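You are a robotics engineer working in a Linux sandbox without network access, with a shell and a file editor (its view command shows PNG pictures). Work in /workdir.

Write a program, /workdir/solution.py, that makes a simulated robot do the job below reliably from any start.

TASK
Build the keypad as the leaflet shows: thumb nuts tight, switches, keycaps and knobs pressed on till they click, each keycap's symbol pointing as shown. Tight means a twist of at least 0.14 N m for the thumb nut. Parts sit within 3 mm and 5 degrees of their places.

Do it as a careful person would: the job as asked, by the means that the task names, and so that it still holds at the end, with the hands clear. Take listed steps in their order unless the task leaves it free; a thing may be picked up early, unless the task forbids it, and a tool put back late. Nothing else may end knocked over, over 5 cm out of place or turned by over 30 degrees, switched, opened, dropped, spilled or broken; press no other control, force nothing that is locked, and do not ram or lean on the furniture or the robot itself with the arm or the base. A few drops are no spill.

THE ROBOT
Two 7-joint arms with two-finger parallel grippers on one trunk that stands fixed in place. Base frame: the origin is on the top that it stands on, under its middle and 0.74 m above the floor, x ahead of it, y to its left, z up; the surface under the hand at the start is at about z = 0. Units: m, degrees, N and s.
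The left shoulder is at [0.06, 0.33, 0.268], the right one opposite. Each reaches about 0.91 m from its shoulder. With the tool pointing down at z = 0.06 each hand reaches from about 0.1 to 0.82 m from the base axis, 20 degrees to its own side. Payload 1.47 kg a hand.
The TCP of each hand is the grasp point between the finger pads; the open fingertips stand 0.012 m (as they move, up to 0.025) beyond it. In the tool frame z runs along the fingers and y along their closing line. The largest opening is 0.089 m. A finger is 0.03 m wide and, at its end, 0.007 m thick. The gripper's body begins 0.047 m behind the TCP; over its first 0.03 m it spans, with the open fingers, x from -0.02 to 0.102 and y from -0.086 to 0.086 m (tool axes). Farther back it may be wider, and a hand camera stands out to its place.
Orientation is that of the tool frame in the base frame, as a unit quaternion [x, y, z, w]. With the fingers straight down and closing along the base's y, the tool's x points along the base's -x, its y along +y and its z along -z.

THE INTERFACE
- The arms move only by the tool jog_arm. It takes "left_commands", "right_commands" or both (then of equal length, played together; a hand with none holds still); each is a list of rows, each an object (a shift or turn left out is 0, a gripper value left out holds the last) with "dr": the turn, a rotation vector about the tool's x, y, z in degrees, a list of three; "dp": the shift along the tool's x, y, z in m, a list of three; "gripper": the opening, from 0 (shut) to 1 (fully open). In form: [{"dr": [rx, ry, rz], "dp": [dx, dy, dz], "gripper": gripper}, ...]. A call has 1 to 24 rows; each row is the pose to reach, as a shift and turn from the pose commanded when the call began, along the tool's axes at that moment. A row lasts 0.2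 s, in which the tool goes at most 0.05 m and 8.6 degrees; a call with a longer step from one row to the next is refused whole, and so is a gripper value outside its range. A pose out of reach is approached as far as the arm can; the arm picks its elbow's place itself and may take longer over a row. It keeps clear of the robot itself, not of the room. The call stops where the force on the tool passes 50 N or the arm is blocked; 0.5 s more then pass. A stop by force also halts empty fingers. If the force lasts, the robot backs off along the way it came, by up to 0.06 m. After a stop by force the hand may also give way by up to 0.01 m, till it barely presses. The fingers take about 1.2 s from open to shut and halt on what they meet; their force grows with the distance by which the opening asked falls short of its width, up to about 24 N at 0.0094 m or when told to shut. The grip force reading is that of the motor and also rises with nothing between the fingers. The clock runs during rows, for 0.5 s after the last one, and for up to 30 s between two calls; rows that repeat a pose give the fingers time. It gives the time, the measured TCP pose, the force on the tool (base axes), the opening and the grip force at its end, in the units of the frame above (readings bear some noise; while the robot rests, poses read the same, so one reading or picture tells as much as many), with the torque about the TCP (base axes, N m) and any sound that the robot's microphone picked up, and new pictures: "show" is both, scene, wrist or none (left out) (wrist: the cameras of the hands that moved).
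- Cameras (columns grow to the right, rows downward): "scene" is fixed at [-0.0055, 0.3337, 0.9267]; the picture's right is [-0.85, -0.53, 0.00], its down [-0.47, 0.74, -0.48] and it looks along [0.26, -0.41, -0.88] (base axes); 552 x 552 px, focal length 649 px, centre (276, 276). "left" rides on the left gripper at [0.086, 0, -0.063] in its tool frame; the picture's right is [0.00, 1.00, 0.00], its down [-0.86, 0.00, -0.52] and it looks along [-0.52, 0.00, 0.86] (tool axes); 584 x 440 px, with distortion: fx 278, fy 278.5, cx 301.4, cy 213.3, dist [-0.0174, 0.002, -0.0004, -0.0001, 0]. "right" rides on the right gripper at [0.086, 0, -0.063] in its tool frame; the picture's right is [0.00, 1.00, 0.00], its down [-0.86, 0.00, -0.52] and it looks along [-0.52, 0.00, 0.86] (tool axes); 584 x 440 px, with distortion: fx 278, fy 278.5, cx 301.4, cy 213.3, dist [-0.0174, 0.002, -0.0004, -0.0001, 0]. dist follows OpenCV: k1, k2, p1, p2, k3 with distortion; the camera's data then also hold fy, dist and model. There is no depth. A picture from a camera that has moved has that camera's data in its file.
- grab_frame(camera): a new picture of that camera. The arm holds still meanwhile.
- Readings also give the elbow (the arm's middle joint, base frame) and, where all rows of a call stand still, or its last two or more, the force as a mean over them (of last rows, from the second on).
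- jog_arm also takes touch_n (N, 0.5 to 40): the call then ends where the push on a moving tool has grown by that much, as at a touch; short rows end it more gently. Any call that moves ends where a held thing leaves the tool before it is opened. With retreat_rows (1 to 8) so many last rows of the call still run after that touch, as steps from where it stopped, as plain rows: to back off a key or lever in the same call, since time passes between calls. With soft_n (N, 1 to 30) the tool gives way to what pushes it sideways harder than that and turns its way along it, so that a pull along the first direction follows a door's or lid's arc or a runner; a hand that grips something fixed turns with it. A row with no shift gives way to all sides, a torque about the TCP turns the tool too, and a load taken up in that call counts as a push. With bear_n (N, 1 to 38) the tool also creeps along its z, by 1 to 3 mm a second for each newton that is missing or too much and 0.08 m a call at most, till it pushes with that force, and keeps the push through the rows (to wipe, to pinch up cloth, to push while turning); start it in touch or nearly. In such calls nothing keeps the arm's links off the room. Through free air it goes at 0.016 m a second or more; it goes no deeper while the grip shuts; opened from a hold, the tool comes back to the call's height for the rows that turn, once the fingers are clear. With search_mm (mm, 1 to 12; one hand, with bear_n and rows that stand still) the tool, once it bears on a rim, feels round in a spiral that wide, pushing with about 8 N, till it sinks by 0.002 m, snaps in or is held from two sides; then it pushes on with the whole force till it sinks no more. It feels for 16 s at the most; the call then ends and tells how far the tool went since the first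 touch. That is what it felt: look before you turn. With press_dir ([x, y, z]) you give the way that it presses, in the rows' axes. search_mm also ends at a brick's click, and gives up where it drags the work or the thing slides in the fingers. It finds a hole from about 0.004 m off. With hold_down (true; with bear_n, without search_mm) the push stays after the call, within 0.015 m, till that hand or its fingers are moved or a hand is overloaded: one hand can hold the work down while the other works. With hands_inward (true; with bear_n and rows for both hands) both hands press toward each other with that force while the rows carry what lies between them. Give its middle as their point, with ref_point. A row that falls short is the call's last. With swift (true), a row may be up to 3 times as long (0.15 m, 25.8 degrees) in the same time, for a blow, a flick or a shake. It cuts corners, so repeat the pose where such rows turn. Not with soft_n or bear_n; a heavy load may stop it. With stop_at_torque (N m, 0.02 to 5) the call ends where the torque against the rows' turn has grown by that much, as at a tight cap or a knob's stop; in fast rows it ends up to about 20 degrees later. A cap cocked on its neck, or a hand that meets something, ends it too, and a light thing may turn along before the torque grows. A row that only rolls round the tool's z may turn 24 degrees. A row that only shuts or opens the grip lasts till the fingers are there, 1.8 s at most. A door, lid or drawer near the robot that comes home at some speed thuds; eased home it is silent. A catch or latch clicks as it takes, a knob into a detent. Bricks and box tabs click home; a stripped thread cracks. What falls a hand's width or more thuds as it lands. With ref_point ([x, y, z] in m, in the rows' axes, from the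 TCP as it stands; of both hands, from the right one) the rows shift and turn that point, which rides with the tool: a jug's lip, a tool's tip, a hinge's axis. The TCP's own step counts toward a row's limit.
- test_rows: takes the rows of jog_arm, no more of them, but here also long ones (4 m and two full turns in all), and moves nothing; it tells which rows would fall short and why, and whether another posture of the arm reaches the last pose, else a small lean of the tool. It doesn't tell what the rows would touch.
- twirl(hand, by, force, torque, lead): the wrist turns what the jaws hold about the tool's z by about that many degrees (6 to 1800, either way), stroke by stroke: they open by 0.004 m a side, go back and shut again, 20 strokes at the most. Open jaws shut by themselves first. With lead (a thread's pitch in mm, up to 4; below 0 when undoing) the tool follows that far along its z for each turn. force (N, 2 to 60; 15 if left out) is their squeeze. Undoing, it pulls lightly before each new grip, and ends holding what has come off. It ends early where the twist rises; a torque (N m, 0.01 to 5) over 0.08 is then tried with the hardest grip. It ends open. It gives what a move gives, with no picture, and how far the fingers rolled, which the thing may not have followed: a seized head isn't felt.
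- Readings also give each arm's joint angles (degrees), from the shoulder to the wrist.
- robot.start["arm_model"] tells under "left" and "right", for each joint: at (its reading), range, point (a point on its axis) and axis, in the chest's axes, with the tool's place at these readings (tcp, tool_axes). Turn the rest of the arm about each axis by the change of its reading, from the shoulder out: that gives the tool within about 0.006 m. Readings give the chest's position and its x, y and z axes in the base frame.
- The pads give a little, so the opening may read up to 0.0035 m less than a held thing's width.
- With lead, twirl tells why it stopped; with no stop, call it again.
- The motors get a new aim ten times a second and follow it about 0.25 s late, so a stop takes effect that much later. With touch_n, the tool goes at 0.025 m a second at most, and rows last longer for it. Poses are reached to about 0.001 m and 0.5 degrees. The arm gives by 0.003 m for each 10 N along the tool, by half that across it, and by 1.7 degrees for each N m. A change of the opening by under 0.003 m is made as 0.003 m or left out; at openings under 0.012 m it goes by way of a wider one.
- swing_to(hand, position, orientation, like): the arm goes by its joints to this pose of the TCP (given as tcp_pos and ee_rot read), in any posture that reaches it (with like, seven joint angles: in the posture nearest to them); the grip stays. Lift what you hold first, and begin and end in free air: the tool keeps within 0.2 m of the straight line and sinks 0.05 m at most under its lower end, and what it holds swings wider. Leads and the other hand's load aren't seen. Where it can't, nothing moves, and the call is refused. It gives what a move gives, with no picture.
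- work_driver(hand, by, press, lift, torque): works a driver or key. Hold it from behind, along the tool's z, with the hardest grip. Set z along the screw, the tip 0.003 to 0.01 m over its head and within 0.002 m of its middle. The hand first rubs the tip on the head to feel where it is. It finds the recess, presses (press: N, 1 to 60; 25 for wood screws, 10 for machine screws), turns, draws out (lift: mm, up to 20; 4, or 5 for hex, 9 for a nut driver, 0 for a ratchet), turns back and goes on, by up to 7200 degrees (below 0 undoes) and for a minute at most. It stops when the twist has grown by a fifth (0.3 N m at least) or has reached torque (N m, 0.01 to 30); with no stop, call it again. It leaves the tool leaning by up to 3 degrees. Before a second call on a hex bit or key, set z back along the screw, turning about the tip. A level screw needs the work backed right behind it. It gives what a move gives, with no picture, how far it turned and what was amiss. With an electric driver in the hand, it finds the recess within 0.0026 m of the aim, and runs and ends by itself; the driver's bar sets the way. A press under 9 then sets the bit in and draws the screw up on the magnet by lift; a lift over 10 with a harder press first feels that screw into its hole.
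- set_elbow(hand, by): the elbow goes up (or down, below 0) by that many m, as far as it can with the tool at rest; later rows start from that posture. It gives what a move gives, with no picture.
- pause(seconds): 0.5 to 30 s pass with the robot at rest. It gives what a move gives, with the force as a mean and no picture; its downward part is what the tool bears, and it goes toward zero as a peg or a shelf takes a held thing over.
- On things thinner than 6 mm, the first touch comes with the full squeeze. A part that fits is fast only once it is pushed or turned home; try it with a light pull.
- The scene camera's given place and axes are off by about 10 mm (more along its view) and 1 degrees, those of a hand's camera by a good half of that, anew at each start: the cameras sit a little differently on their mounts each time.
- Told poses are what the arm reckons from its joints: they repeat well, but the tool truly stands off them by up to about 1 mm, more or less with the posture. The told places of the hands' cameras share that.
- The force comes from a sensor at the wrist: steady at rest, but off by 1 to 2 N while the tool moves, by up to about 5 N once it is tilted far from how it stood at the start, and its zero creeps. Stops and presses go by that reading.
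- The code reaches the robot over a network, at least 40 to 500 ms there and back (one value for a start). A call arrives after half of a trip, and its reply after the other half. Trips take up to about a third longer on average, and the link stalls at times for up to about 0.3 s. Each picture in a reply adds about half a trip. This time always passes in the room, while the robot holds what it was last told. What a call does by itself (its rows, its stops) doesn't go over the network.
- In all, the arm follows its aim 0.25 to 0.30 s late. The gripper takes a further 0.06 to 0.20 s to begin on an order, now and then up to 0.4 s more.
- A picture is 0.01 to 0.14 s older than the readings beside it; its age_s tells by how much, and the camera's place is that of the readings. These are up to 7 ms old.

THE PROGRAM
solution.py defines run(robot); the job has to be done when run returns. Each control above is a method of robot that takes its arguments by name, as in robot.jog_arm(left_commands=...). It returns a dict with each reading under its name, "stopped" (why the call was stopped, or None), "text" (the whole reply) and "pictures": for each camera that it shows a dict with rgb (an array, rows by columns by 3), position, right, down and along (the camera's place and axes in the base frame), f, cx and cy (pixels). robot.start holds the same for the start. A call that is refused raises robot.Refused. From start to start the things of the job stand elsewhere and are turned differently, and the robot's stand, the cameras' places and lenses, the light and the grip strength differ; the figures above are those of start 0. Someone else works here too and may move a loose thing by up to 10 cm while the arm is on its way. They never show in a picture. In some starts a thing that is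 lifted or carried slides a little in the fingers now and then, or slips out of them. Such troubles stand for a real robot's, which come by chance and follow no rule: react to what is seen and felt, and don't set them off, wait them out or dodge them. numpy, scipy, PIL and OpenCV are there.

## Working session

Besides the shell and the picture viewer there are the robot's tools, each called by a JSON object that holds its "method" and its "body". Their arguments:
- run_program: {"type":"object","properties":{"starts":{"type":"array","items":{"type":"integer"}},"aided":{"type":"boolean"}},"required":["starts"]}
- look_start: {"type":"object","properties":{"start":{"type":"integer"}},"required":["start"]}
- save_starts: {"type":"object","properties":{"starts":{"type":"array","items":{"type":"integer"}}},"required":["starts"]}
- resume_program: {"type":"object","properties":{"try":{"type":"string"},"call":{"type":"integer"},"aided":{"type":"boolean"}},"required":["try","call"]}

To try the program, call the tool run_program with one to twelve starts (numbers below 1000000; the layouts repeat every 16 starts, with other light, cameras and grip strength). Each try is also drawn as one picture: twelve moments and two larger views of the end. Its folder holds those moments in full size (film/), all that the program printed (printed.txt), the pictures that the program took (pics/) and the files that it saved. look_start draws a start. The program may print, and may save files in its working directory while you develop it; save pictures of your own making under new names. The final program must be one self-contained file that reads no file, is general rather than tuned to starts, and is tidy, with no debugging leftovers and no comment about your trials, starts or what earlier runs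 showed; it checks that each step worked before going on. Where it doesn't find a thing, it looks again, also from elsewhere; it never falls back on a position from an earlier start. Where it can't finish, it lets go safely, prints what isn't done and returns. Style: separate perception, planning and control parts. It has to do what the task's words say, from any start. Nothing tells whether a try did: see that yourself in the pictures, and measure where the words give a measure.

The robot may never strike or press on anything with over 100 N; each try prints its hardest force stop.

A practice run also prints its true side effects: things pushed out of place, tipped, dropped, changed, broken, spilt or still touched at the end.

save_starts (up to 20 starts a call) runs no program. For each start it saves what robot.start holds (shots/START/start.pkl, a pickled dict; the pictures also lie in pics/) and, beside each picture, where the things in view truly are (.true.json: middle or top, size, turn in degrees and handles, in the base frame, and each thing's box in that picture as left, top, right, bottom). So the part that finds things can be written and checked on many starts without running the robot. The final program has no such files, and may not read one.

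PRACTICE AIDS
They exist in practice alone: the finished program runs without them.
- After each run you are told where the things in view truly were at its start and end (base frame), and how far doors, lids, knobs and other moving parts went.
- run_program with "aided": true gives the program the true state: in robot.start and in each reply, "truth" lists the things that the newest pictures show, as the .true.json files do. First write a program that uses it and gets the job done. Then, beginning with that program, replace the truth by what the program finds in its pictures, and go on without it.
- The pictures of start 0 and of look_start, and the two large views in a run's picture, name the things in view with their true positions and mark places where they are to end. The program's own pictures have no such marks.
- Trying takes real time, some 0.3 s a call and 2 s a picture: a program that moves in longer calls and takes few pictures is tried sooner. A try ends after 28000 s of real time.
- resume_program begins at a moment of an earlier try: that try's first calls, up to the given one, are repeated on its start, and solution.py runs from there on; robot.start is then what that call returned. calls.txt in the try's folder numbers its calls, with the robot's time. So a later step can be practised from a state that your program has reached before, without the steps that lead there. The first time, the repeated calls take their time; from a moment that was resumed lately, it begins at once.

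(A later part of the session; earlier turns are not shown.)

```bash
cd /workdir && cat src/f_control.py src/d_room.py
```

```text
# ==========================================================================
# Control: moving, feeling and looking with one arm
# ==========================================================================

CALL_ROWS = 24
CREEPING_PACE = 0.07
NUT_PITCH = 0.8


def legs(path):
    return [path[first:first + CALL_ROWS] for first in range(0, len(path), CALL_ROWS)]


class Setback(Exception):
    """A step didn't go as planned; the robot looks the table over and tries again."""


@dataclass
class Load:
    """A part in the fingers: its pose in the tool's frame, and how the camera saw it there."""
    part: Part
    width: float
    held: np.ndarray
    seen: np.ndarray


class Arm:
    """One arm. It keeps track of the commanded pose, from which the robot counts its rows."""

    def __init__(self, robot, hand):
        self.robot, self.hand, self.lens = robot, hand, Lens()
        self.load = None
        self.trim = np.zeros(3)  # The offset at which its last parts found their way in.
        self.rest(robot.start)

    def rest(self, reply):
        """Takes in a reply after which the commanded pose is the measured one."""
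        self.reply = reply
        self.aim, self.aim_samples = self.pose, 3

    def reading(self, name):
        return self.reply[f"{self.hand}_{name}"]

    def reports(self, words):
        return words in self.reply["text"]

    @property
    def pose(self):
        return make_pose(Rotation.from_quat(self.reading("ee_rot")).as_matrix(),
                         self.reading("tcp_pos"))

    @property
    def opening(self):
        return self.reading("grip_width")

    @property
    def outline(self):
        """Points all over the hand and what it holds, in the tool's frame."""
        points = hand_points(round(self.opening, 3))
        if self.load is None:
            return points
        corners = transform(self.load.held, self.load.part.shape.corners)
        return np.vstack([points, corners.repeat(2, 0)])

    def rows(self, path, opening=None):
        """Rows for a path; their turns run on past half a turn without a jump."""
        grip = {} if opening is None else {"gripper": float(np.clip(opening / FULL_OPENING, 0, 1))}
        rows, last = [], np.zeros(3)
        for step in (invert(self.aim) @ pose for pose in path):
            vector = rotation_vector(step)
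            options = vector + np.outer((0, -360, 360), unit(vector))
            last = options[np.argmin(np.linalg.norm(options - last, axis=1))]
            rows.append(dict(dp=step[:3, 3].tolist(), dr=last.tolist(), **grip))
        return {f"{self.hand}_commands": rows}

    def reaches(self, *paths):
        """Whether the arm can follow these paths, one after the other."""
        picks = [path[i] for path in paths for i in np.unique(
            np.linspace(len(path) - 1, 0, CALL_ROWS // len(paths)).round().astype(int))]
        if min(stretch(self.hand, pose) for pose in picks) < LEAST_STRETCH:
            return False
        try:
            return "every row is in reach" in self.robot.test_rows(**self.rows(picks))["text"]
        except self.robot.Refused:
            return False

    def jog(self, leg, opening=None, **options):
        """Plays one call's worth of poses; tells whether they ran to their end."""
        self.reply = self.robot.jog_arm(**self.rows(leg, opening), **options)
        done = not (self.reply["stopped"] or self.reports("out of reach"))
        if done:
            self.aim = leg[-1]
        elif self.reports("lies on the row's line"):
            line = unit((leg[-1] - [self.aim, *leg][-2])[:3, 3])
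            nearest = min(leg, key=lambda pose: separation(pose, self.pose))
            self.aim = shift(*line * (line @ (self.pose - nearest)[:3, 3])) @ nearest
        else:
            self.rest(self.reply)
        if self.load and (self.reports("left the tool") or self.opening < 0.5 * self.load.width):
            kind, self.load = self.load.part.kind, None
            raise Setback(f"the {NAMES[kind]} slipped out of the fingers")
        return done

    def arrive(self):
        """Lets a lagging arm catch up and makes up for its error; tells whether it got there."""
        target = self.aim
        for _ in range(3):
            error = invert(self.aim) @ self.pose
            if np.linalg.norm(error[:3, 3]) < 2.5 * MM:
                self.aim_samples = min(self.aim_samples + 1, 8)
                error = np.r_[error[:3, 3], np.radians(rotation_vector(error))]
                self.aim = self.aim @ small_pose(error / self.aim_samples)
                return True
            self.jog([self.aim] * 4)
            self.rest(self.reply)
            blocked = np.linalg.norm(self.reading("wrist_force")) > 12
            if (blocked or separation(self.aim, target) > 0.015
                    or not self.jog(straight_path(self.aim, target))):
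                break
        return False

    def follow(self, path):
        """Runs along a path through free air; tells whether its end was reached."""
        return all(self.jog(leg) and self.arrive() for leg in legs(path))

    def move(self, target):
        if not self.follow(straight_path(self.aim, target)):
            raise Setback("the arm was stopped on a short move")

    def rise(self, height=HOVER):
        self.follow(straight_path(self.aim, shift(z=height) @ self.aim))

    def back_off(self, length=HOVER):
        self.follow(straight_path(self.aim, backed_off(self.aim, length)))

    def creep(self, targets, force):
        """Goes slowly through poses; tells whether a touch of that force ended it."""
        stops = [self.aim, *targets]
        path = [pose for start, end in zip(stops, stops[1:])
                for pose in straight_path(start, end, CREEPING_PACE)]
        return not all(self.jog(leg, touch_n=force) for leg in legs(path))

    def route(self, end, obstacles):
        """The safest way to a pose that the arm can follow, or None."""
        ways = routes(self.hand, self.aim, end, self.outline, obstacles)[:4]
        return next(filter(self.reaches, ways), None)

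    def fly(self, ends, obstacles):
        """Goes through free air to the first of the poses that is in reach; gives it, or None."""
        for end in ends:
            way = self.route(end, obstacles)
            if way and self.follow(way):
                return end
            if way and self.reply["stopped"]:
                raise Setback("the arm was stopped on its way")
        return None

    @property
    def twisted(self):
        """Whether the elbow has wandered so far aside that the joints may run out."""
        joints = self.reading("joint angles")
        return abs(joints[2]) > 60 or abs(joints[4]) > 40

    def swing(self, end):
        """Goes by the joints to an upright pose in the air; failing that, it raises its elbow."""
        side = 1 if self.hand == "left" else -1
        like = [-side * bearing(self.hand, end)[0], -30, 0, 145, 0, 65,
                side * (wrist_angle(self.hand, end) - 180)]
        try:
            self.rest(self.robot.swing_to(
                hand=self.hand, position=end[:3, 3].tolist(), like=[float(angle) for angle in like],
                orientation=Rotation.from_matrix(end[:3, :3]).as_quat().tolist()))
        except self.robot.Refused:
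            self.rest(self.robot.set_elbow(hand=self.hand, by=0.3))

    def grip(self, opening):
        self.jog([self.aim], opening)

    def release(self, slack=0.008):
        self.load = None
        self.grip(self.opening + slack)

    def press(self, force):
        """Pushes down in small steps, up to a force or a click; tells whether it clicked.

        Under load the arm bends away from its shoulder, so each step leads a little toward it.
        """
        idle, clicked = np.array(self.reading("wrist_force")), False
        inward = unit(SHOULDERS[self.hand] - self.aim[:2, 3])
        for _ in range(14):
            push = self.reading("wrist_force") - idle
            depth = np.clip(0.3 * (force + 2 - push[2]), 1, 2.5)
            step = np.r_[0.4 * depth * inward + 0.15 * push[:2], -depth] * MM
            stopped = push[2] > force or not self.jog([shift(*step) @ self.aim] * 3)
            clicked = self.reports("snap")
            if clicked or stopped:
                break
        self.jog([make_pose(self.aim[:3, :3], self.pose[:3, 3])] * 2)
        self.rest(self.reply)
        return clicked

    def twirl(self, degrees, torque):
        """Screws down what lies between the fingers; tells whether the torque was reached."""
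        self.load = None
        self.rest(self.robot.twirl(
            hand=self.hand, by=float(degrees), torque=torque, lead=NUT_PITCH))
        return self.reports("rose to the torque")

    def look(self):
        picture = self.robot.grab_frame(camera=self.hand)["pictures"][self.hand]
        return View(picture, self.lens, self.pose, self.opening)


# ==========================================================================
# Perception: what lies where
# ==========================================================================

@dataclass(eq=False)
class Part:
    """A doubtful part has been handled or has turned up in a new place, and may have toppled."""
    kind: str
    pose: np.ndarray
    doubtful: bool = False

    @property
    def name(self):
        return NAMES[self.kind]

    @property
    def shape(self):
        return SHAPES[self.kind]

    @property
    def corners(self):
        return transform(self.pose, self.shape.corners)

    @property
    def middle(self):
        return self.pose @ self.shape.middle

    @property
    def toppled(self):
        return self.pose[2, 2] < np.cos(np.radians(45 if self.kind in LARGE else 20))

    @property
    def blockers(self):
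        return [(solid, self.pose) for solid in self.shape.solids]

    def look_closer(self, views, blockers):
        """Fits the part afresh in one close view or two; tells whether the last one shows it."""
        if self.kind in LARGE:
            level = tilt_of(self.pose) < 0.01
            pose, rise = settle(self.pose) if level else (self.pose, 3)
            poses = [refine(self.shape, pose, views, play(5, rise, 3 * (not level), 5),
                            (10, 8, 6, 4, 3, 2, 1.5, 1.5), blockers)] * len(views)
        elif len(views) == 1 and tilt_of(self.pose) < 3 and not self.toppled:
            poses = [fit_upright(self.kind, self.pose, views, 8, blockers)[1]]
        else:
            freedom = play(3, 0.05, 0, 8 * (self.kind not in ROUND or self.toppled))
            guesses = [search(self.shape, self.pose, [view], grid(2, 0.5), 1.0, blockers)[1]
                       for view in views]
            poses = [refine(self.shape, guess, [view], freedom, (2, 1.5, 1.5), blockers)
                     for guess, view in zip(guesses, views)]
        marks = [support(self.shape, pose, [view], blockers) for pose, view in zip(poses, views)]
        seen = marks[-1] > (0.33 if self.kind in LARGE else max(0.36, 0.6 * marks[0]))
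        if seen:
            self.pose = make_pose(poses[0][:3, :3], np.mean([pose[:3, 3] for pose in poses], 0))
        return seen

    def look_round(self, views, blockers):
        """Finds how a small part lies, from views on several sides; tells whether they show it."""
        quality, self.pose = fit_tumbled(self.kind, self.middle[:3, 3], views, 8, blockers)
        if tilt_of(self.pose) < 3 and not self.toppled:
            level = flat_pose(*self.pose[:3, 3], yaw_of(self.pose))
            quality, self.pose = fit_upright(self.kind, level, views, 1, blockers)
        self.doubtful = False
        colour = colour_share(self, views, blockers)
        return colour > 0.4 and quality + 0.2 * colour > 0.52


def colour_share(part, views, blockers=()):
    """How much of a part's body shows its colour in the views, leaving glare out."""
    spread = np.linspace(-0.35, 0.35, 6)
    top = part.shape.solids[0].high[0, 2] if part.kind in LARGE else part.shape.size[2]
    points = transform(part.pose, np.array(list(itertools.product(spread, spread, (0.3, 0.7))))
                       * (*part.shape.size[:2], top))
    values = []
    for view in views:
        pixels = view.project(points[view.sees(points, blockers)])
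        pixels = pixels[sample(view.rgb, pixels).max(-1, initial=0) < 245]
        values += list(likeness(sample(tint_picture(view), pixels), part.kind) > 0.1)
    return np.mean(values) if values else 1.0


def see_in_hand(part, held, view, resting):
    """Fits a held part near a pose in the tool's frame: (support, pose in that frame)."""
    if part.kind in WIDE:
        freedom, reaches = play(5, 3, 5, 5), (8, 6, 4, 3, 2, 1.5, 1.5)
    else:
        freedom = play(2, 0, 0, 0) if resting else play(0.03, 2, 1, 0)  # The jaws keep it square.
        reaches = (4, 3, 2, 1.5, 1.5)
    pose = refine(part.shape, view.tool @ held, [view], freedom, reaches)
    return support(part.shape, pose, [view]), invert(view.tool) @ pose


def calibrate(views):
    """Finds each camera's mount and colour cast from its views of the fingers and large parts."""
    for own in views.values():
        calibrate_on_fingers(own)
        own[0].lens.grey = find_grey(own)
    parts, every = [], sum(views.values(), [])
    for kind in ("board", "plate", "case", "weight"):
        quality, pose = find_large(kind, every, [b for part in parts for b in part.blockers])
        if quality > 0.5:
            parts.append(Part(kind, pose))
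    for own in views.values():
        calibrate_on_parts(own, [(part.shape, part.pose) for part in parts])


class Room:
    """What is known of the table: the keypad so far, the loose parts and the clutter."""

    def __init__(self):
        self.case, self.keypad, self.fitted = None, case_shape(), []
        self.loose, self.on_site = [], None
        self.clutter = np.zeros(MAP_SIZE, np.float32)
        self.failed_grasps, self.mirages, self.handled = [], [], set()

    def next_site(self, kind):
        return next((site for site in SITES if site.kind == kind and site not in self.fitted), None)

    def missing(self, kind):
        """How many parts of a kind are neither fitted nor known to lie anywhere."""
        known = self.fitted + self.loose + [part for part in (self.case, self.on_site) if part]
        return COUNTS[kind] - sum(thing.kind == kind for thing in known)

    def believable(self, kind, pose):
        """False for a place where close looks have twice found no such part."""
        return sum(gap(pose, place) < 0.008 for sought, place in self.mirages if sought == kind) < 2

    def take_in(self, site):
        self.fitted.append(site)
        self.on_site = None
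        self.keypad.add(SHAPES[site.kind], site.seat)

    def take_away(self, part):
        """Notes that a part is lifted; if it was propped up, the prop is still there."""
        self.handled.add(part.kind)
        if part in self.loose:
            self.loose.remove(part)
        prop = transform(part.pose, part.shape.solids[0].low)[:, 2].max()
        if part.kind in LARGE and prop > 5 * MM:
            self.add_clutter(part.shape, part.pose, min(prop, 0.018))

    def add_clutter(self, shape, pose, height):
        """Notes that something of that height stands under a shape, or right beside it."""
        area = np.uint8(covered_cells(shape, pose))
        self.clutter = np.maximum(self.clutter, cv2.dilate(area, disc(0.03)) * np.float32(height))

    def blockers(self, *but):
        keypad = [] if self.case is None or self.case in but else self.keypad.solids
        others = [part for part in self.loose + [self.on_site] if part and part not in but]
        return ([(solid, self.case.pose) for solid in keypad]
                + [blocker for part in others for blocker in part.blockers])

    def blockers_near(self, part):
        middle, reach = part.middle[:3, 3], np.linalg.norm(part.shape.size) / 2 + 0.04
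        return [(solid, pose) for solid, pose in self.blockers(part)
                if solid.depth(transform(invert(pose), middle)) > -reach]

    def lying_on(self, part):
        """The loose parts that cover a part, wholly or partly."""
        def height(body, points):
            if body.kind in SMALL:
                return body.middle[2, 3]
            origin, normal = body.pose[:3, 3], body.pose[:3, 2]
            return origin[2] - (points.mean(0) - origin[:2]) @ normal[:2] / normal[2]

        mine, covers = covered_cells(part.shape, part.pose), []
        for other in self.loose:
            shared = MAP_POINTS[mine & covered_cells(other.shape, other.pose)]
            if other is not part and len(shared) > 25 and (height(other, shared)
                                                           > height(part, shared) + 2 * MM):
                covers.append(other)
        return covers

    def track_keypad(self, views, guess=None, blockers=()):
        """Fits the keypad afresh near where it was; tells whether the views show it."""
        guess = self.case.pose if guess is None else guess
        pose = refine(self.keypad, guess, views, play(5, 1, 0, 2), (8, 6, 4, 3, 2, 1.5, 1.5),
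                      blockers, flat_pose(*guess[:2, 3], 0, yaw_of(guess)))
        seen = support(self.keypad, pose, views, blockers) > 0.36
        if seen:
            self.case.pose = pose
        return seen

    def find_keypad(self, views):
        """Finds the keypad again, wherever it has been moved, by the part that lies on top."""
        if self.track_keypad(best_views(views, self.keypad, self.case.pose, 5)):
            return True
        top = next((site.kind for site in (PLATE_SITE, BOARD_SITE) if site in self.fitted), "case")
        pose = find_large(top, views)[1]
        if pose is None:
            return False
        pose = flat_pose(*pose[:2, 3], 0, yaw_of(pose))
        return self.track_keypad(best_views(views, self.keypad, pose, 5), stripe_side(pose, views))

    def inspect(self, site, views):
        """The part that stands in or on a site, if the views show one."""
        shape, seat, others = SHAPES[site.kind], self.case.pose @ site.seat, []
        if site.kind in LARGE:
            pose = refine(shape, seat, views, play(3, 5, 3, 3), (6, 5, 4, 3, 2, 1.5, 1.5))
        else:
            others = [blocker for other in self.fitted if other != site
                      for blocker in Part(other.kind, self.case.pose @ other.seat).blockers]
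            rises = np.outer(np.arange(-1, site.rim - site.z + 1, 0.5), (0, 0, MM))
            pose = refine(shape, search(shape, seat, views, rises, 1.0, others)[1], views,
                          play(0.5, 2, 0, 3 * (site.kind not in ROUND)), (2, 1.5, 1.5), others)
        part = Part(site.kind, pose)
        coloured = site.kind in ROUND or colour_share(part, views, others) > 0.15
        shaped = support(shape, pose, views, others) > (0.6 if site.kind in WIDE else 0.35)
        return part if coloured and shaped and pose[2, 3] > seat[2, 3] - 2.5 * MM else None

    def weight_askew(self, views):
        """Whether the weight lies across the case; its pocket then looks as if it were filled."""
        quality, pose = find_large("weight", views, self.blockers(), floor=CASE_TOP * MM,
                                   handled=True)
        return quality > 0.55 and pose[2, 3] > 8 * MM and (
            gap(pose, self.case.pose) > 8 * MM
            or abs(wrap(yaw_of(pose) - yaw_of(self.case.pose), 180)) > 10)

    def add_large(self, kinds, views, floors=(0.0,)):
        for kind in filter(self.missing, kinds):
            believable = functools.partial(self.believable, kind)
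            handled = kind in self.handled
            quality, pose = max((find_large(kind, views, self.blockers(), believable, floor,
                                            handled) for floor in floors), key=by_score)
            if quality < 0.65 and handled and self.fitted:
                leaning = find_leaning(kind, self.case.pose, views, self.blockers())
                quality, pose = max((quality, pose), leaning, key=by_score)
            if quality > 0.5 and kind == "case":
                self.case = Part(kind, stripe_side(pose, views))
            elif quality > 0.5:
                self.loose.append(Part(kind, pose))

    def read(self, views, site):
        """Takes stock of the table from views all over it, while work goes on at a site."""
        known, self.loose, self.on_site = self.loose, [], None
        if self.fitted:
            self.find_keypad(views)
        else:
            self.case = None
            self.add_large(("board", "plate", "case"), views)
        if self.case and site and not (site is WEIGHT_SITE and self.weight_askew(views)):
            near = best_views(views, SHAPES[site.kind], self.case.pose @ site.seat, 4)
            self.on_site = self.inspect(site, near)
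        self.add_large(("board", "plate") if self.fitted else ("weight",), views,
                       (0.0, CASE_TOP * MM) if site else (0.0,))
        for kind, pose in find_small(views, self.blockers()):
            if self.missing(kind) and self.believable(kind, pose):
                same = [part for part in known if part.kind == kind and not part.doubtful
                        and not part.toppled and gap(part.pose, pose) < 3 * MM]
                self.loose.append(Part(kind, pose, doubtful=bool(known) and not same))
        self.map_clutter(views)

    def map_clutter(self, views):
        self.clutter = np.float32(find_clutter(views, self.blockers()))

    def suspects(self, kind, views):
        """Where a small part may lie toppled, or on top of the keypad; the likeliest first."""
        parts = self.loose + [Part(site.kind, self.case.pose @ site.seat) for site in self.fitted]
        free = np.ones(MAP_SIZE, bool)
        for part in parts + [self.on_site]:
            if part and part.kind in SMALL:
                free &= np.linalg.norm(MAP_POINTS - part.middle[:2, 3], axis=-1) > 0.011
        for middle, radius in ROBOT_FEET:
            free &= np.linalg.norm(MAP_POINTS - middle, axis=-1) > radius
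        keypad = covered_cells(self.case.shape, self.case.pose)
        levels = [(0.008, free & ~keypad & (self.clutter < 0.05)), (0.035, free & keypad),
                  (0.048, keypad)]
        found = []
        for quality, pose in find_fallen(kind, views, self.blockers(), levels):
            part = Part(kind, pose, doubtful=True)
            quality *= colour_share(part, best_views(views, part.shape, pose, 4))
            if quality > 0.2 and self.believable(kind, part.middle):
                found.append((quality, part))
        return [part for _, part in sorted(found, key=by_score, reverse=True)]

    def has_room_for(self, part):
        """Whether a small part is missing, and nothing else is known to be where it lies."""
        return self.missing(part.kind) > 0 and all(
            solid.depth(transform(invert(pose), part.middle[:3, 3])) < -2 * MM
            for solid, pose in self.blockers())
```

```bash
cd /workdir && ls runs/056_start79 runs/056_start79/film | head -60
```

```text
runs/056_start79:
calls.txt
film
film.png
log.txt
pics
printed.txt
solution.py
step01.pkl
survey7.pkl
survey8.pkl
view000.pkl
view001.pkl
view002.pkl
view003.pkl
view004.pkl
view005.pkl
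view006.pkl
view007.pkl
view008.pkl
view009.pkl
view010.pkl
view011.pkl
view012.pkl
view013.pkl
view014.pkl
view015.pkl
view016.pkl
view017.pkl
view018.pkl
view019.pkl
view020.pkl
view021.pkl
view022.pkl
view023.pkl
view024.pkl
view025.pkl
view026.pkl
view027.pkl
view028.pkl
view029.pkl
view030.pkl
view031.pkl
view032.pkl
view033.pkl
view034.pkl
view035.pkl
view036.pkl
view037.pkl
view038.pkl

runs/056_start79/film:
00_0s.png
01_36s.png
02_59s.png
03_121s.png
04_156s.png
05_248s.png
06_310s.png
07_474s.png
```

```bash
cd /workdir && cat src/d_detection.py | sed -n 1,360p
```

```text
# ==========================================================================
# Perception: finding the parts on the table
# ==========================================================================

CELL = 0.0015
MAP_X, MAP_Y = np.arange(-0.12, 0.62, CELL), np.arange(-0.55, 0.55, CELL)
MAP_POINTS = np.stack(np.meshgrid(MAP_X, MAP_Y), -1)
MAP_SIZE = MAP_POINTS.shape[:2]


def to_cells(points):
    return (points[..., :2] - MAP_POINTS[0, 0]) / CELL


def to_tints(rgb):
    logs = np.log(np.float32(rgb) + 3)
    return np.stack([logs[..., 0] - logs[..., 1], logs[..., 2] - logs[..., 1], logs.mean(-1)], -1)


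def likeness(tints, name):
    """From 0 to 1, how much the tints are like the colour of that name."""
    tint = np.float32(TINTS[name])
    vivid = np.hypot(*tint[:2])
    spread = np.float32([0.08 + 0.12 * vivid, 0.08 + 0.14 * vivid, min(0.17 + vivid, 0.5)])
    offset = tints - tint
    if vivid < 0.1:
        offset[..., 2] *= np.where(offset[..., 2] * tint[2] > 0, 0.3, 1)
    return np.exp(-0.5 * np.sum((offset / spread) ** 2, -1))


def find_grey(views):
    """The mat's tint in one camera: the commonest nearly neutral colour ahead of the robot."""
    points = np.array(list(itertools.product(np.arange(0.1, 0.42, 0.008),
                                             np.arange(-0.3, 0.3, 0.008), [0])))
    tints = np.vstack([to_tints(sample(view.rgb, view.project(points[view.sees(points)])))
                       for view in views])
    grey = np.zeros(3)
    for radius in (0.25, 0.18, 0.12, 0.08, 0.08):
        grey = np.median(tints[np.linalg.norm(tints[:, :2] - grey[:2], axis=1) < radius], 0)
    return grey


def tint_picture(view):
    """A picture's tints against the mat, with its exposure levelled by the bare table."""
    if view.tints is None:
        smooth = cv2.GaussianBlur(np.float32(view.rgb), (0, 0), 0.8)
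        tints = to_tints(smooth) - np.float32(view.lens.grey)
        few = tints[::6, ::6][view.clear_pixels()[::6, ::6] > 0]
        table = np.maximum(*(likeness(few * (1, 1, 0.25), name) for name in ("mat", "wood"))) > 0.5
        tints[..., 2] -= np.median(few[table, 2]) if table.sum() > 300 else 0
        view.tints = tints
    return view.tints


def fuse(views, z, blockers, measure):
    """Lays the views on the map at a height, and gives the mean of a measure over them.

    The measure takes a view and the pixel of each cell, and returns a stack of maps.
    """
    points = np.dstack([MAP_POINTS[::4, ::4], np.full(MAP_POINTS[::4, ::4].shape[:2], z)])
    coarse = np.float32(to_cells(MAP_POINTS) / 4)
    total, mean = np.zeros(MAP_SIZE, np.float32), 0
    for view in views:
        steepness = (view.eye[2] - z) / np.linalg.norm(points - view.eye, axis=-1)
        layers = np.dstack([view.project(points), np.where(steepness > 0.5, steepness ** 3, 0)])
        layers = cv2.remap(np.float32(layers), coarse, None, cv2.INTER_LINEAR, None,
                           cv2.BORDER_REPLICATE)
        pixels = np.ascontiguousarray(layers[..., :2])
        weight = layers[..., 2] * cv2.remap(view.clear_pixels(blockers), pixels, None,
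                                            cv2.INTER_NEAREST)
        mean, total = mean + weight[..., None] * measure(view, pixels), total + weight
    return mean / (total[..., None] + 0.05)


def colour_measure(*names):
    def measure(view, pixels):
        tints = tint_picture(view)[::2, ::2]
        return np.dstack([cv2.remap(likeness(tints, name), pixels / 2, None, cv2.INTER_LINEAR)
                          for name in names])
    return measure


def edge_measure(view, pixels):
    flat = cv2.remap(view.lifted, pixels, None, cv2.INTER_LINEAR)
    return direction_field(*gradients(flat, 0.5), 2 * View.EDGE_FLOOR)


def kernel_offsets(reach):
    count = int(reach / CELL) + 1
    return np.stack(np.mgrid[-count:count + 1, -count:count + 1][::-1], -1) * CELL


def correlate(image, kernel):
    return cv2.filter2D(np.ascontiguousarray(image), -1, kernel, borderType=cv2.BORDER_CONSTANT)


def patch_score(colour_map, size, yaw):
    """How well the colour fills a rectangle at each cell, and stays out of its border."""
    offsets = kernel_offsets(np.hypot(*size[:2]) / 2 + 0.012) @ turn("z", yaw)[:2, :2]
    outside = np.max(np.abs(offsets) - np.array(size[:2]) / 2, -1)
    inner, border = outside < -1.5 * MM, (outside > 3 * MM) & (outside < 9 * MM)
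    return correlate(colour_map, inner / inner.sum() - 1.2 * border / border.sum())


def rim_score(edge_map, radius, yaw):
    """How well edges run round each cell in a circle (yaw None) or a square."""
    offsets = kernel_offsets(1.5 * radius + 0.003)
    angle, distance = np.arctan2(offsets[..., 1], offsets[..., 0]), np.linalg.norm(offsets, axis=-1)
    normal = angle if yaw is None else angle - wrap(angle - np.radians(yaw), np.pi / 2)
    near = np.exp(-0.5 * ((distance * np.cos(angle - normal) - radius) / MM) ** 2)
    halves = []
    for start in np.radians(range(0, 360, 90)) + np.radians(yaw or 0):
        half = near * (np.cos(angle - start) > 0)
        halves.append(correlate(edge_map[..., 0], half * np.cos(2 * normal) / half.sum())
                      + correlate(edge_map[..., 1], half * np.sin(2 * normal) / half.sum()))
    return np.min(halves, 0)


def peaks(scores, spacing, count, least):
    """The highest, well parted cells of a stack of maps, as (score, x, y, index of the map)."""
    best, found = np.max(scores, 0), []
    while len(found) < count and best.max() > least:
        row, column = np.unravel_index(best.argmax(), best.shape)
        index = np.argmax([score[row, column] for score in scores])
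        found.append((best[row, column], MAP_X[column], MAP_Y[row], index))
        cv2.circle(best, (int(column), int(row)), int(spacing / CELL), 0, -1)
    return found


def best_views(views, shape, pose, count):
    """The views that show the most of a shape, and the largest."""
    corners = transform(pose, shape.corners[::3])
    merits = [view.sees(corners).mean() ** 2 / np.linalg.norm(view.eye - pose[:3, 3]) ** 2
              for view in views]
    return [views[i] for i in np.argsort(merits)[::-1][:count] if merits[i] > 0.15 * max(merits)]


def silhouette(view, name):
    """A view that shows nothing but where one colour lies."""
    mask = 255 * np.minimum(3 * likeness(tint_picture(view), name), 1)
    return View(dict(view.picture, rgb=mask[..., None].repeat(3, 2)), view.lens, view.tool,
                view.opening)


def stripe_side(pose, views):
    """The case's pose, turned so that the orange stripe is on its front."""
    def redness(side):
        points = transform(side, np.array(list(itertools.product(
            np.arange(-60, 61, 8), [-31], np.arange(3, 18, 1.0)))) * MM)
        values = []
        for view in views:
            if transform(invert(side), view.eye)[1] < -0.06 and view.sees(points).mean() > 0.5:
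                tints = sample(tint_picture(view), view.project(points)).reshape(-1, 15, 3)
                values.append(np.median(tints[..., 0], 0).max() - TINTS["case"][0])
        return max(values, default=0.3)
    return max((pose, pose @ turn("z", 180)), key=redness)


def find_large(kind, views, blockers=(), believable=lambda pose: True, floor=0.0, handled=False):
    """The best match for a large part that lies, flat or not, near a height: (support, pose).

    A weight that has been handled may also have fallen onto its edge.
    """
    shape, fits, yaws = SHAPES[kind], [(0.0, None)], np.arange(0, 180, 5)
    slab = Shape(4)
    slab.body(rectangle(*shape.size[:2] / 2 / MM), 0, 2, foot=0, sides=0)
    colour_map = fuse(views, floor + 0.014, () if floor else blockers, colour_measure(kind))[..., 0]
    scores = [patch_score(colour_map, shape.size, yaw) for yaw in yaws]
    for _, x, y, index in peaks(scores, max(0.4 * shape.size[0], 0.05), 7, 0.1):
        flat = flat_pose(x, y, floor, yaws[index])
        near = best_views(views, shape, flat, 6)
        nearby = [search(shape, flat @ turn("z", yaw), near, grid(12, 2), 1.5, blockers)
                  for yaw in range(-9, 10, 3)]
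        guesses = [(pose, play(z=0.3), 0.08) for pose in (flat, max(nearby, key=by_score)[1])]
        if kind != "case":
            raised = refine(slab, flat @ shift(z=0.012), [silhouette(view, kind) for view in near],
                            play(z=20, tilt=20), (14, 12, 10, 8, 6, 4, 3), blockers)
            raised = raised @ shift(z=0.002 - shape.solids[0].high[0, 2])
            guesses += [(flat_pose(*raised[:3, 3], yaw_of(raised)), play(z=5), 0.05),
                        (raised, play(z=5, tilt=5), 0)]
        if kind == "weight" and handled:
            on_edge = flat @ shift(z=shape.size[1] / 2) @ turn("x", 90) @ invert(shape.middle)
            nearby = [search(shape, on_edge @ turn("y", yaw), near, grid(12, 2), 1.5, blockers)
                      for yaw in range(-12, 13, 3)]
            guesses.append((max(nearby, key=by_score)[1], play(z=1, tilt=1), 0.1))
        for (pose, freedom, bonus), flip in itertools.product(guesses, (0, 180)):
            pose = refine(shape, pose @ turn("z", flip), near, freedom, (6, 5, 4, 3, 2, 1.5, 1.5),
                          blockers)
            lowest = transform(pose, shape.corners)[:, 2].min()
            if lowest > -4 * MM and believable(pose @ shape.middle):
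                fits.append((support(shape, pose, near, blockers) * (1 + bonus), pose))
        if max(fit[0] for fit in fits) > 0.65:
            break
    return max(fits, key=by_score)


def find_leaning(kind, case, views, blockers):
    """The best match for a wide part that leans on the front or back of a case: (support, pose)."""
    shape, guesses = SHAPES[kind], []
    slides = np.array(list(itertools.product(range(-90, 91, 4), (-2, 2, 6), [0]))) * MM
    for side in (0, 180):
        rim = case @ turn("z", side) @ shift(0, -SHAPES["case"].size[1] / 2, CASE_TOP * MM)
        near = best_views([view for view in views if transform(invert(rim), view.eye)[1] < 0.05]
                          or views, shape, rim, 4)
        for yaw, tilt, flip in itertools.product(range(-6, 7, 2), range(21, 70, 7), (0, 180)):
            downhill = CASE_TOP * MM / np.sin(np.radians(tilt)) - shape.size[1] / 2
            slope = rim @ turn("z", yaw) @ turn("x", tilt) @ shift(y=-downhill)
            guesses.append(search(shape, slope @ turn("z", flip), near, slides @ slope[:3, :3].T,
                                  1.5, blockers) + (near,))
    fits = []
    for _, guess, near in sorted(guesses, key=by_score, reverse=True)[:8]:
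        pose = refine(shape, guess, near, play(z=5, tilt=5), (6, 5, 4, 3, 2, 1.5, 1.5), blockers)
        fits.append((support(shape, pose, near, blockers), pose))
    return max(fits, key=by_score)


def settle(pose):
    """A level part's pose, and its play in height: hardly any if it lies on the table."""
    return (shift(z=-pose[2, 3]) @ pose, 0.05) if abs(pose[2, 3]) < 2.5 * MM else (pose, 1.0)


def read_symbol(kind, pose, views, blockers=()):
    """The four ways that a keycap may face as (how well its symbol matches, pose), best first."""
    steps, moves = np.arange(-5.5, 5.6, 0.5), grid(1.5, 0.5)
    face = np.array(list(itertools.product(steps, steps)))
    depths = [cv2.pointPolygonTest(np.float32(SYMBOLS[kind]), point, True) for point in face]
    ink = np.tanh(np.multiply(depths, -2 if kind in DARK_SYMBOLS else 2))
    inks = np.array([np.rot90(ink.reshape(len(steps), -1), turns).ravel() for turns in range(4)])
    points, matches = transform(pose, lift_ring(face, CAP_HEIGHT)), np.zeros((4, len(moves)))
    for view in views:
        seen = view.sees(points, blockers)
        if seen.mean() > 0.6:
            light = sample(view.lifted, view.project(points[seen] + moves[:, None])).mean(-1)
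            matches += np.corrcoef(inks[:, seen], light + 1e-3 * ink[seen])[:4, 4:] / len(views)
    return sorted(((match.max(), shift(*moves[match.argmax()]) @ pose @ turn("z", 90 * turns))
                   for turns, match in enumerate(matches)), key=by_score, reverse=True)


def fit_upright(kind, guess, views, reach, blockers=()):
    """Fits a small part that stands upright within reach (mm) of a guess: (support, pose)."""
    shape = SHAPES["cap" if kind in CAP_COLOURS else kind]
    guess, rise = settle(guess)
    freedom = play(5, rise, 0, 0 if kind in ROUND else 20)
    guesses = [search(shape, guess @ turn("z", yaw), views, grid(reach, 1), 1.0, blockers)
               for yaw in ([0] if kind in ROUND else range(-45, 45, 15))]
    pose = refine(shape, max(guesses, key=by_score)[1], views, freedom, (2, 1.5, 1.5), blockers)
    if kind in CAP_COLOURS:
        pose = refine(SHAPES[kind], read_symbol(kind, pose, views, blockers)[0][1], views, freedom,
                      (2, 1.5, 1.5), blockers)
    return support(SHAPES[kind], pose, views, blockers), pose


def rim_scores(edge_map):
    """For each kind of small part, its rim's score maps and the yaws that they stand for."""
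    yaws = range(0, 90, 15)
    caps = [rim_score(edge_map, 0.008, yaw) for yaw in yaws], yaws
    return {"nut": ([rim_score(edge_map, 0.0106, None)], [0]),
            "knob": ([rim_score(edge_map, 0.0097, None)], [0]),
            "switch": ([rim_score(edge_map, 0.007, yaw) for yaw in yaws], yaws),
            **{colour: caps for colour in CAP_COLOURS}}


def find_small(views, blockers):
    """The small parts that stand upright on the table, as (kind, pose)."""
    colours = fuse(views, 0.010, blockers, colour_measure(*SMALL))
    rims = rim_scores(fuse(views, 0.0115, blockers, edge_measure))
    fits = []
    for layer, kind in enumerate(SMALL):
        colour = np.sqrt(cv2.GaussianBlur(colours[..., layer], (0, 0), 2.5))
        scores, yaws = rims[kind]
        for score, x, y, index in peaks([rim * colour for rim in scores], 0.012,
                                        2 + 2 * COUNTS[kind], 0.06):
            guess = flat_pose(x, y, 0, yaws[index])
            near = best_views(views, SHAPES[kind], guess, 4)
            quality, pose = fit_upright(kind, guess, near, 2, blockers)
            if quality > 0.42:
                fits.append((quality ** 2 * np.sqrt(score), kind, pose))
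    found = []
    for _, kind, pose in sorted(fits, key=by_score, reverse=True):
        room = sum(other == kind for other, _ in found) < COUNTS[kind]
        if room and all(gap(pose, other) > 0.013 for _, other in found):
            found.append((kind, pose))
    return found


def fit_tumbled(kind, middle, views, reach, blockers=()):
    """Fits a small part that lies any way up with its middle near a point: (support, pose).

    Under a low point lies the table, so that each way of resting has its own height.
    """
    shape = SHAPES["cap" if kind in CAP_COLOURS else kind]
    on_table, guesses = middle[2] < 0.015, []
    for tilt in RESTING_TILTS.get(kind, RESTING_TILTS["cap"]):
        level, rest = tilt in (0, 180), turn("x", tilt) @ invert(shape.middle)
        z = -transform(rest, shape.corners)[:, 2].min() if on_table else middle[2]
        moves = grid(reach, reach / 4, 0) if on_table else grid(reach, reach / 3, reach)
        ways = [search(shape, flat_pose(*middle[:2], z, yaw) @ rest, views, moves, 1.5, blockers)
                for yaw in range(0, 360 if not level else 1 if kind in ROUND else 90, 15)]
        guesses += sorted(ways, key=by_score, reverse=True)[:4]
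    fits = []
    for _, guess in guesses:
        for freedom in (play(5, 0.1, 0.5, 15), play(5, 3, 10, 15)):
            pose = refine(shape, guess, views, freedom, (4, 3, 2, 1.5, 1.5), blockers)
            fits.append((support(shape, pose, views, blockers) - 0.2 * freedom[3], pose))
    return max(fits, key=by_score)


def find_fallen(kind, views, blockers, levels):
    """Fits (support, pose) of a small part in any way of lying, at the likeliest places.

    The levels pair heights with masks of where to search there.
    """
    places = []
    for z, mask in levels:
        colour = fuse(views, z, blockers if z < 0.015 else (), colour_measure(kind))[..., 0]
        score = patch_score(colour, (0.015, 0.015), 0) * mask
        places += [np.array([x, y, z]) for _, x, y, _ in peaks([score], 0.015, 4, 0.08)]
    return [fit_tumbled(kind, place, best_views(views, SHAPES[kind], shift(*place), 4), 6, blockers)
            for place in places]


def table_measure(view, pixels):
    """Where a view shows the mat or bare wood, and where the mat alone."""
    tints, wood = tint_picture(view), np.float32(TINTS["wood"][:2])
    woodiness = np.clip(tints[..., :2] @ wood / (wood @ wood), 0, 1.15)
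    table = ((np.linalg.norm(tints[..., :2] - woodiness[..., None] * wood, axis=-1) < 0.12)
             & (tints[..., 2] > -0.6) & (tints[..., 2] < 0.25 + 0.5 * woodiness))
    printed = cv2.morphologyEx(tints[..., 2], cv2.MORPH_BLACKHAT, np.ones((9, 9))) > 0.18
    table &= (cv2.dilate(np.uint8(printed), np.ones((13, 13))) == 0) | (woodiness > 0.6)
    return cv2.remap(np.float32(np.dstack([table, table & (woodiness < 0.25)])), pixels, None,
                     cv2.INTER_LINEAR)


def disc(diameter):
    return cv2.getStructuringElement(cv2.MORPH_ELLIPSE, (int(diameter / CELL) | 1,) * 2)


def covered_cells(body, pose):
    """A mask of the cells under a solid or a shape."""
    hull = cv2.convexHull(np.int32(np.round(to_cells(transform(pose, body.corners)))))
    return cv2.fillConvexPoly(np.zeros(MAP_SIZE, np.uint8), hull, 1) > 0


def find_clutter(views, blockers):
    """A map of how high unknown things may stand: no steeper than a heap on what they cover."""
    shares = fuse(views, 0, blockers, table_measure)
    mat = cv2.morphologyEx(np.uint8(shares[..., 1] > 0.5), cv2.MORPH_OPEN, disc(0.012))
    on_mat = cv2.morphologyEx(mat, cv2.MORPH_CLOSE, disc(0.04)) > 0
    covered = np.zeros(MAP_SIZE, np.uint8)
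    for solid, pose in blockers:
        covered |= covered_cells(solid, pose)
    bare = np.where(on_mat, shares[..., 1], shares[..., 0]) > 0.55
    bare = cv2.morphologyEx(bare | cv2.dilate(covered, disc(0.025)), cv2.MORPH_CLOSE, disc(0.008))
    bare = cv2.morphologyEx(bare, cv2.MORPH_OPEN, disc(0.02))
    _, labels, sizes, _ = cv2.connectedComponentsWithStats(bare)
    clutter = np.uint8(labels != 1 + sizes[1:, cv2.CC_STAT_AREA].argmax())
    depth = cv2.distanceTransform(clutter, cv2.DIST_L2, 5) * CELL
    return clutter * np.minimum(0.008 + 1.8 * depth, 0.25)
```

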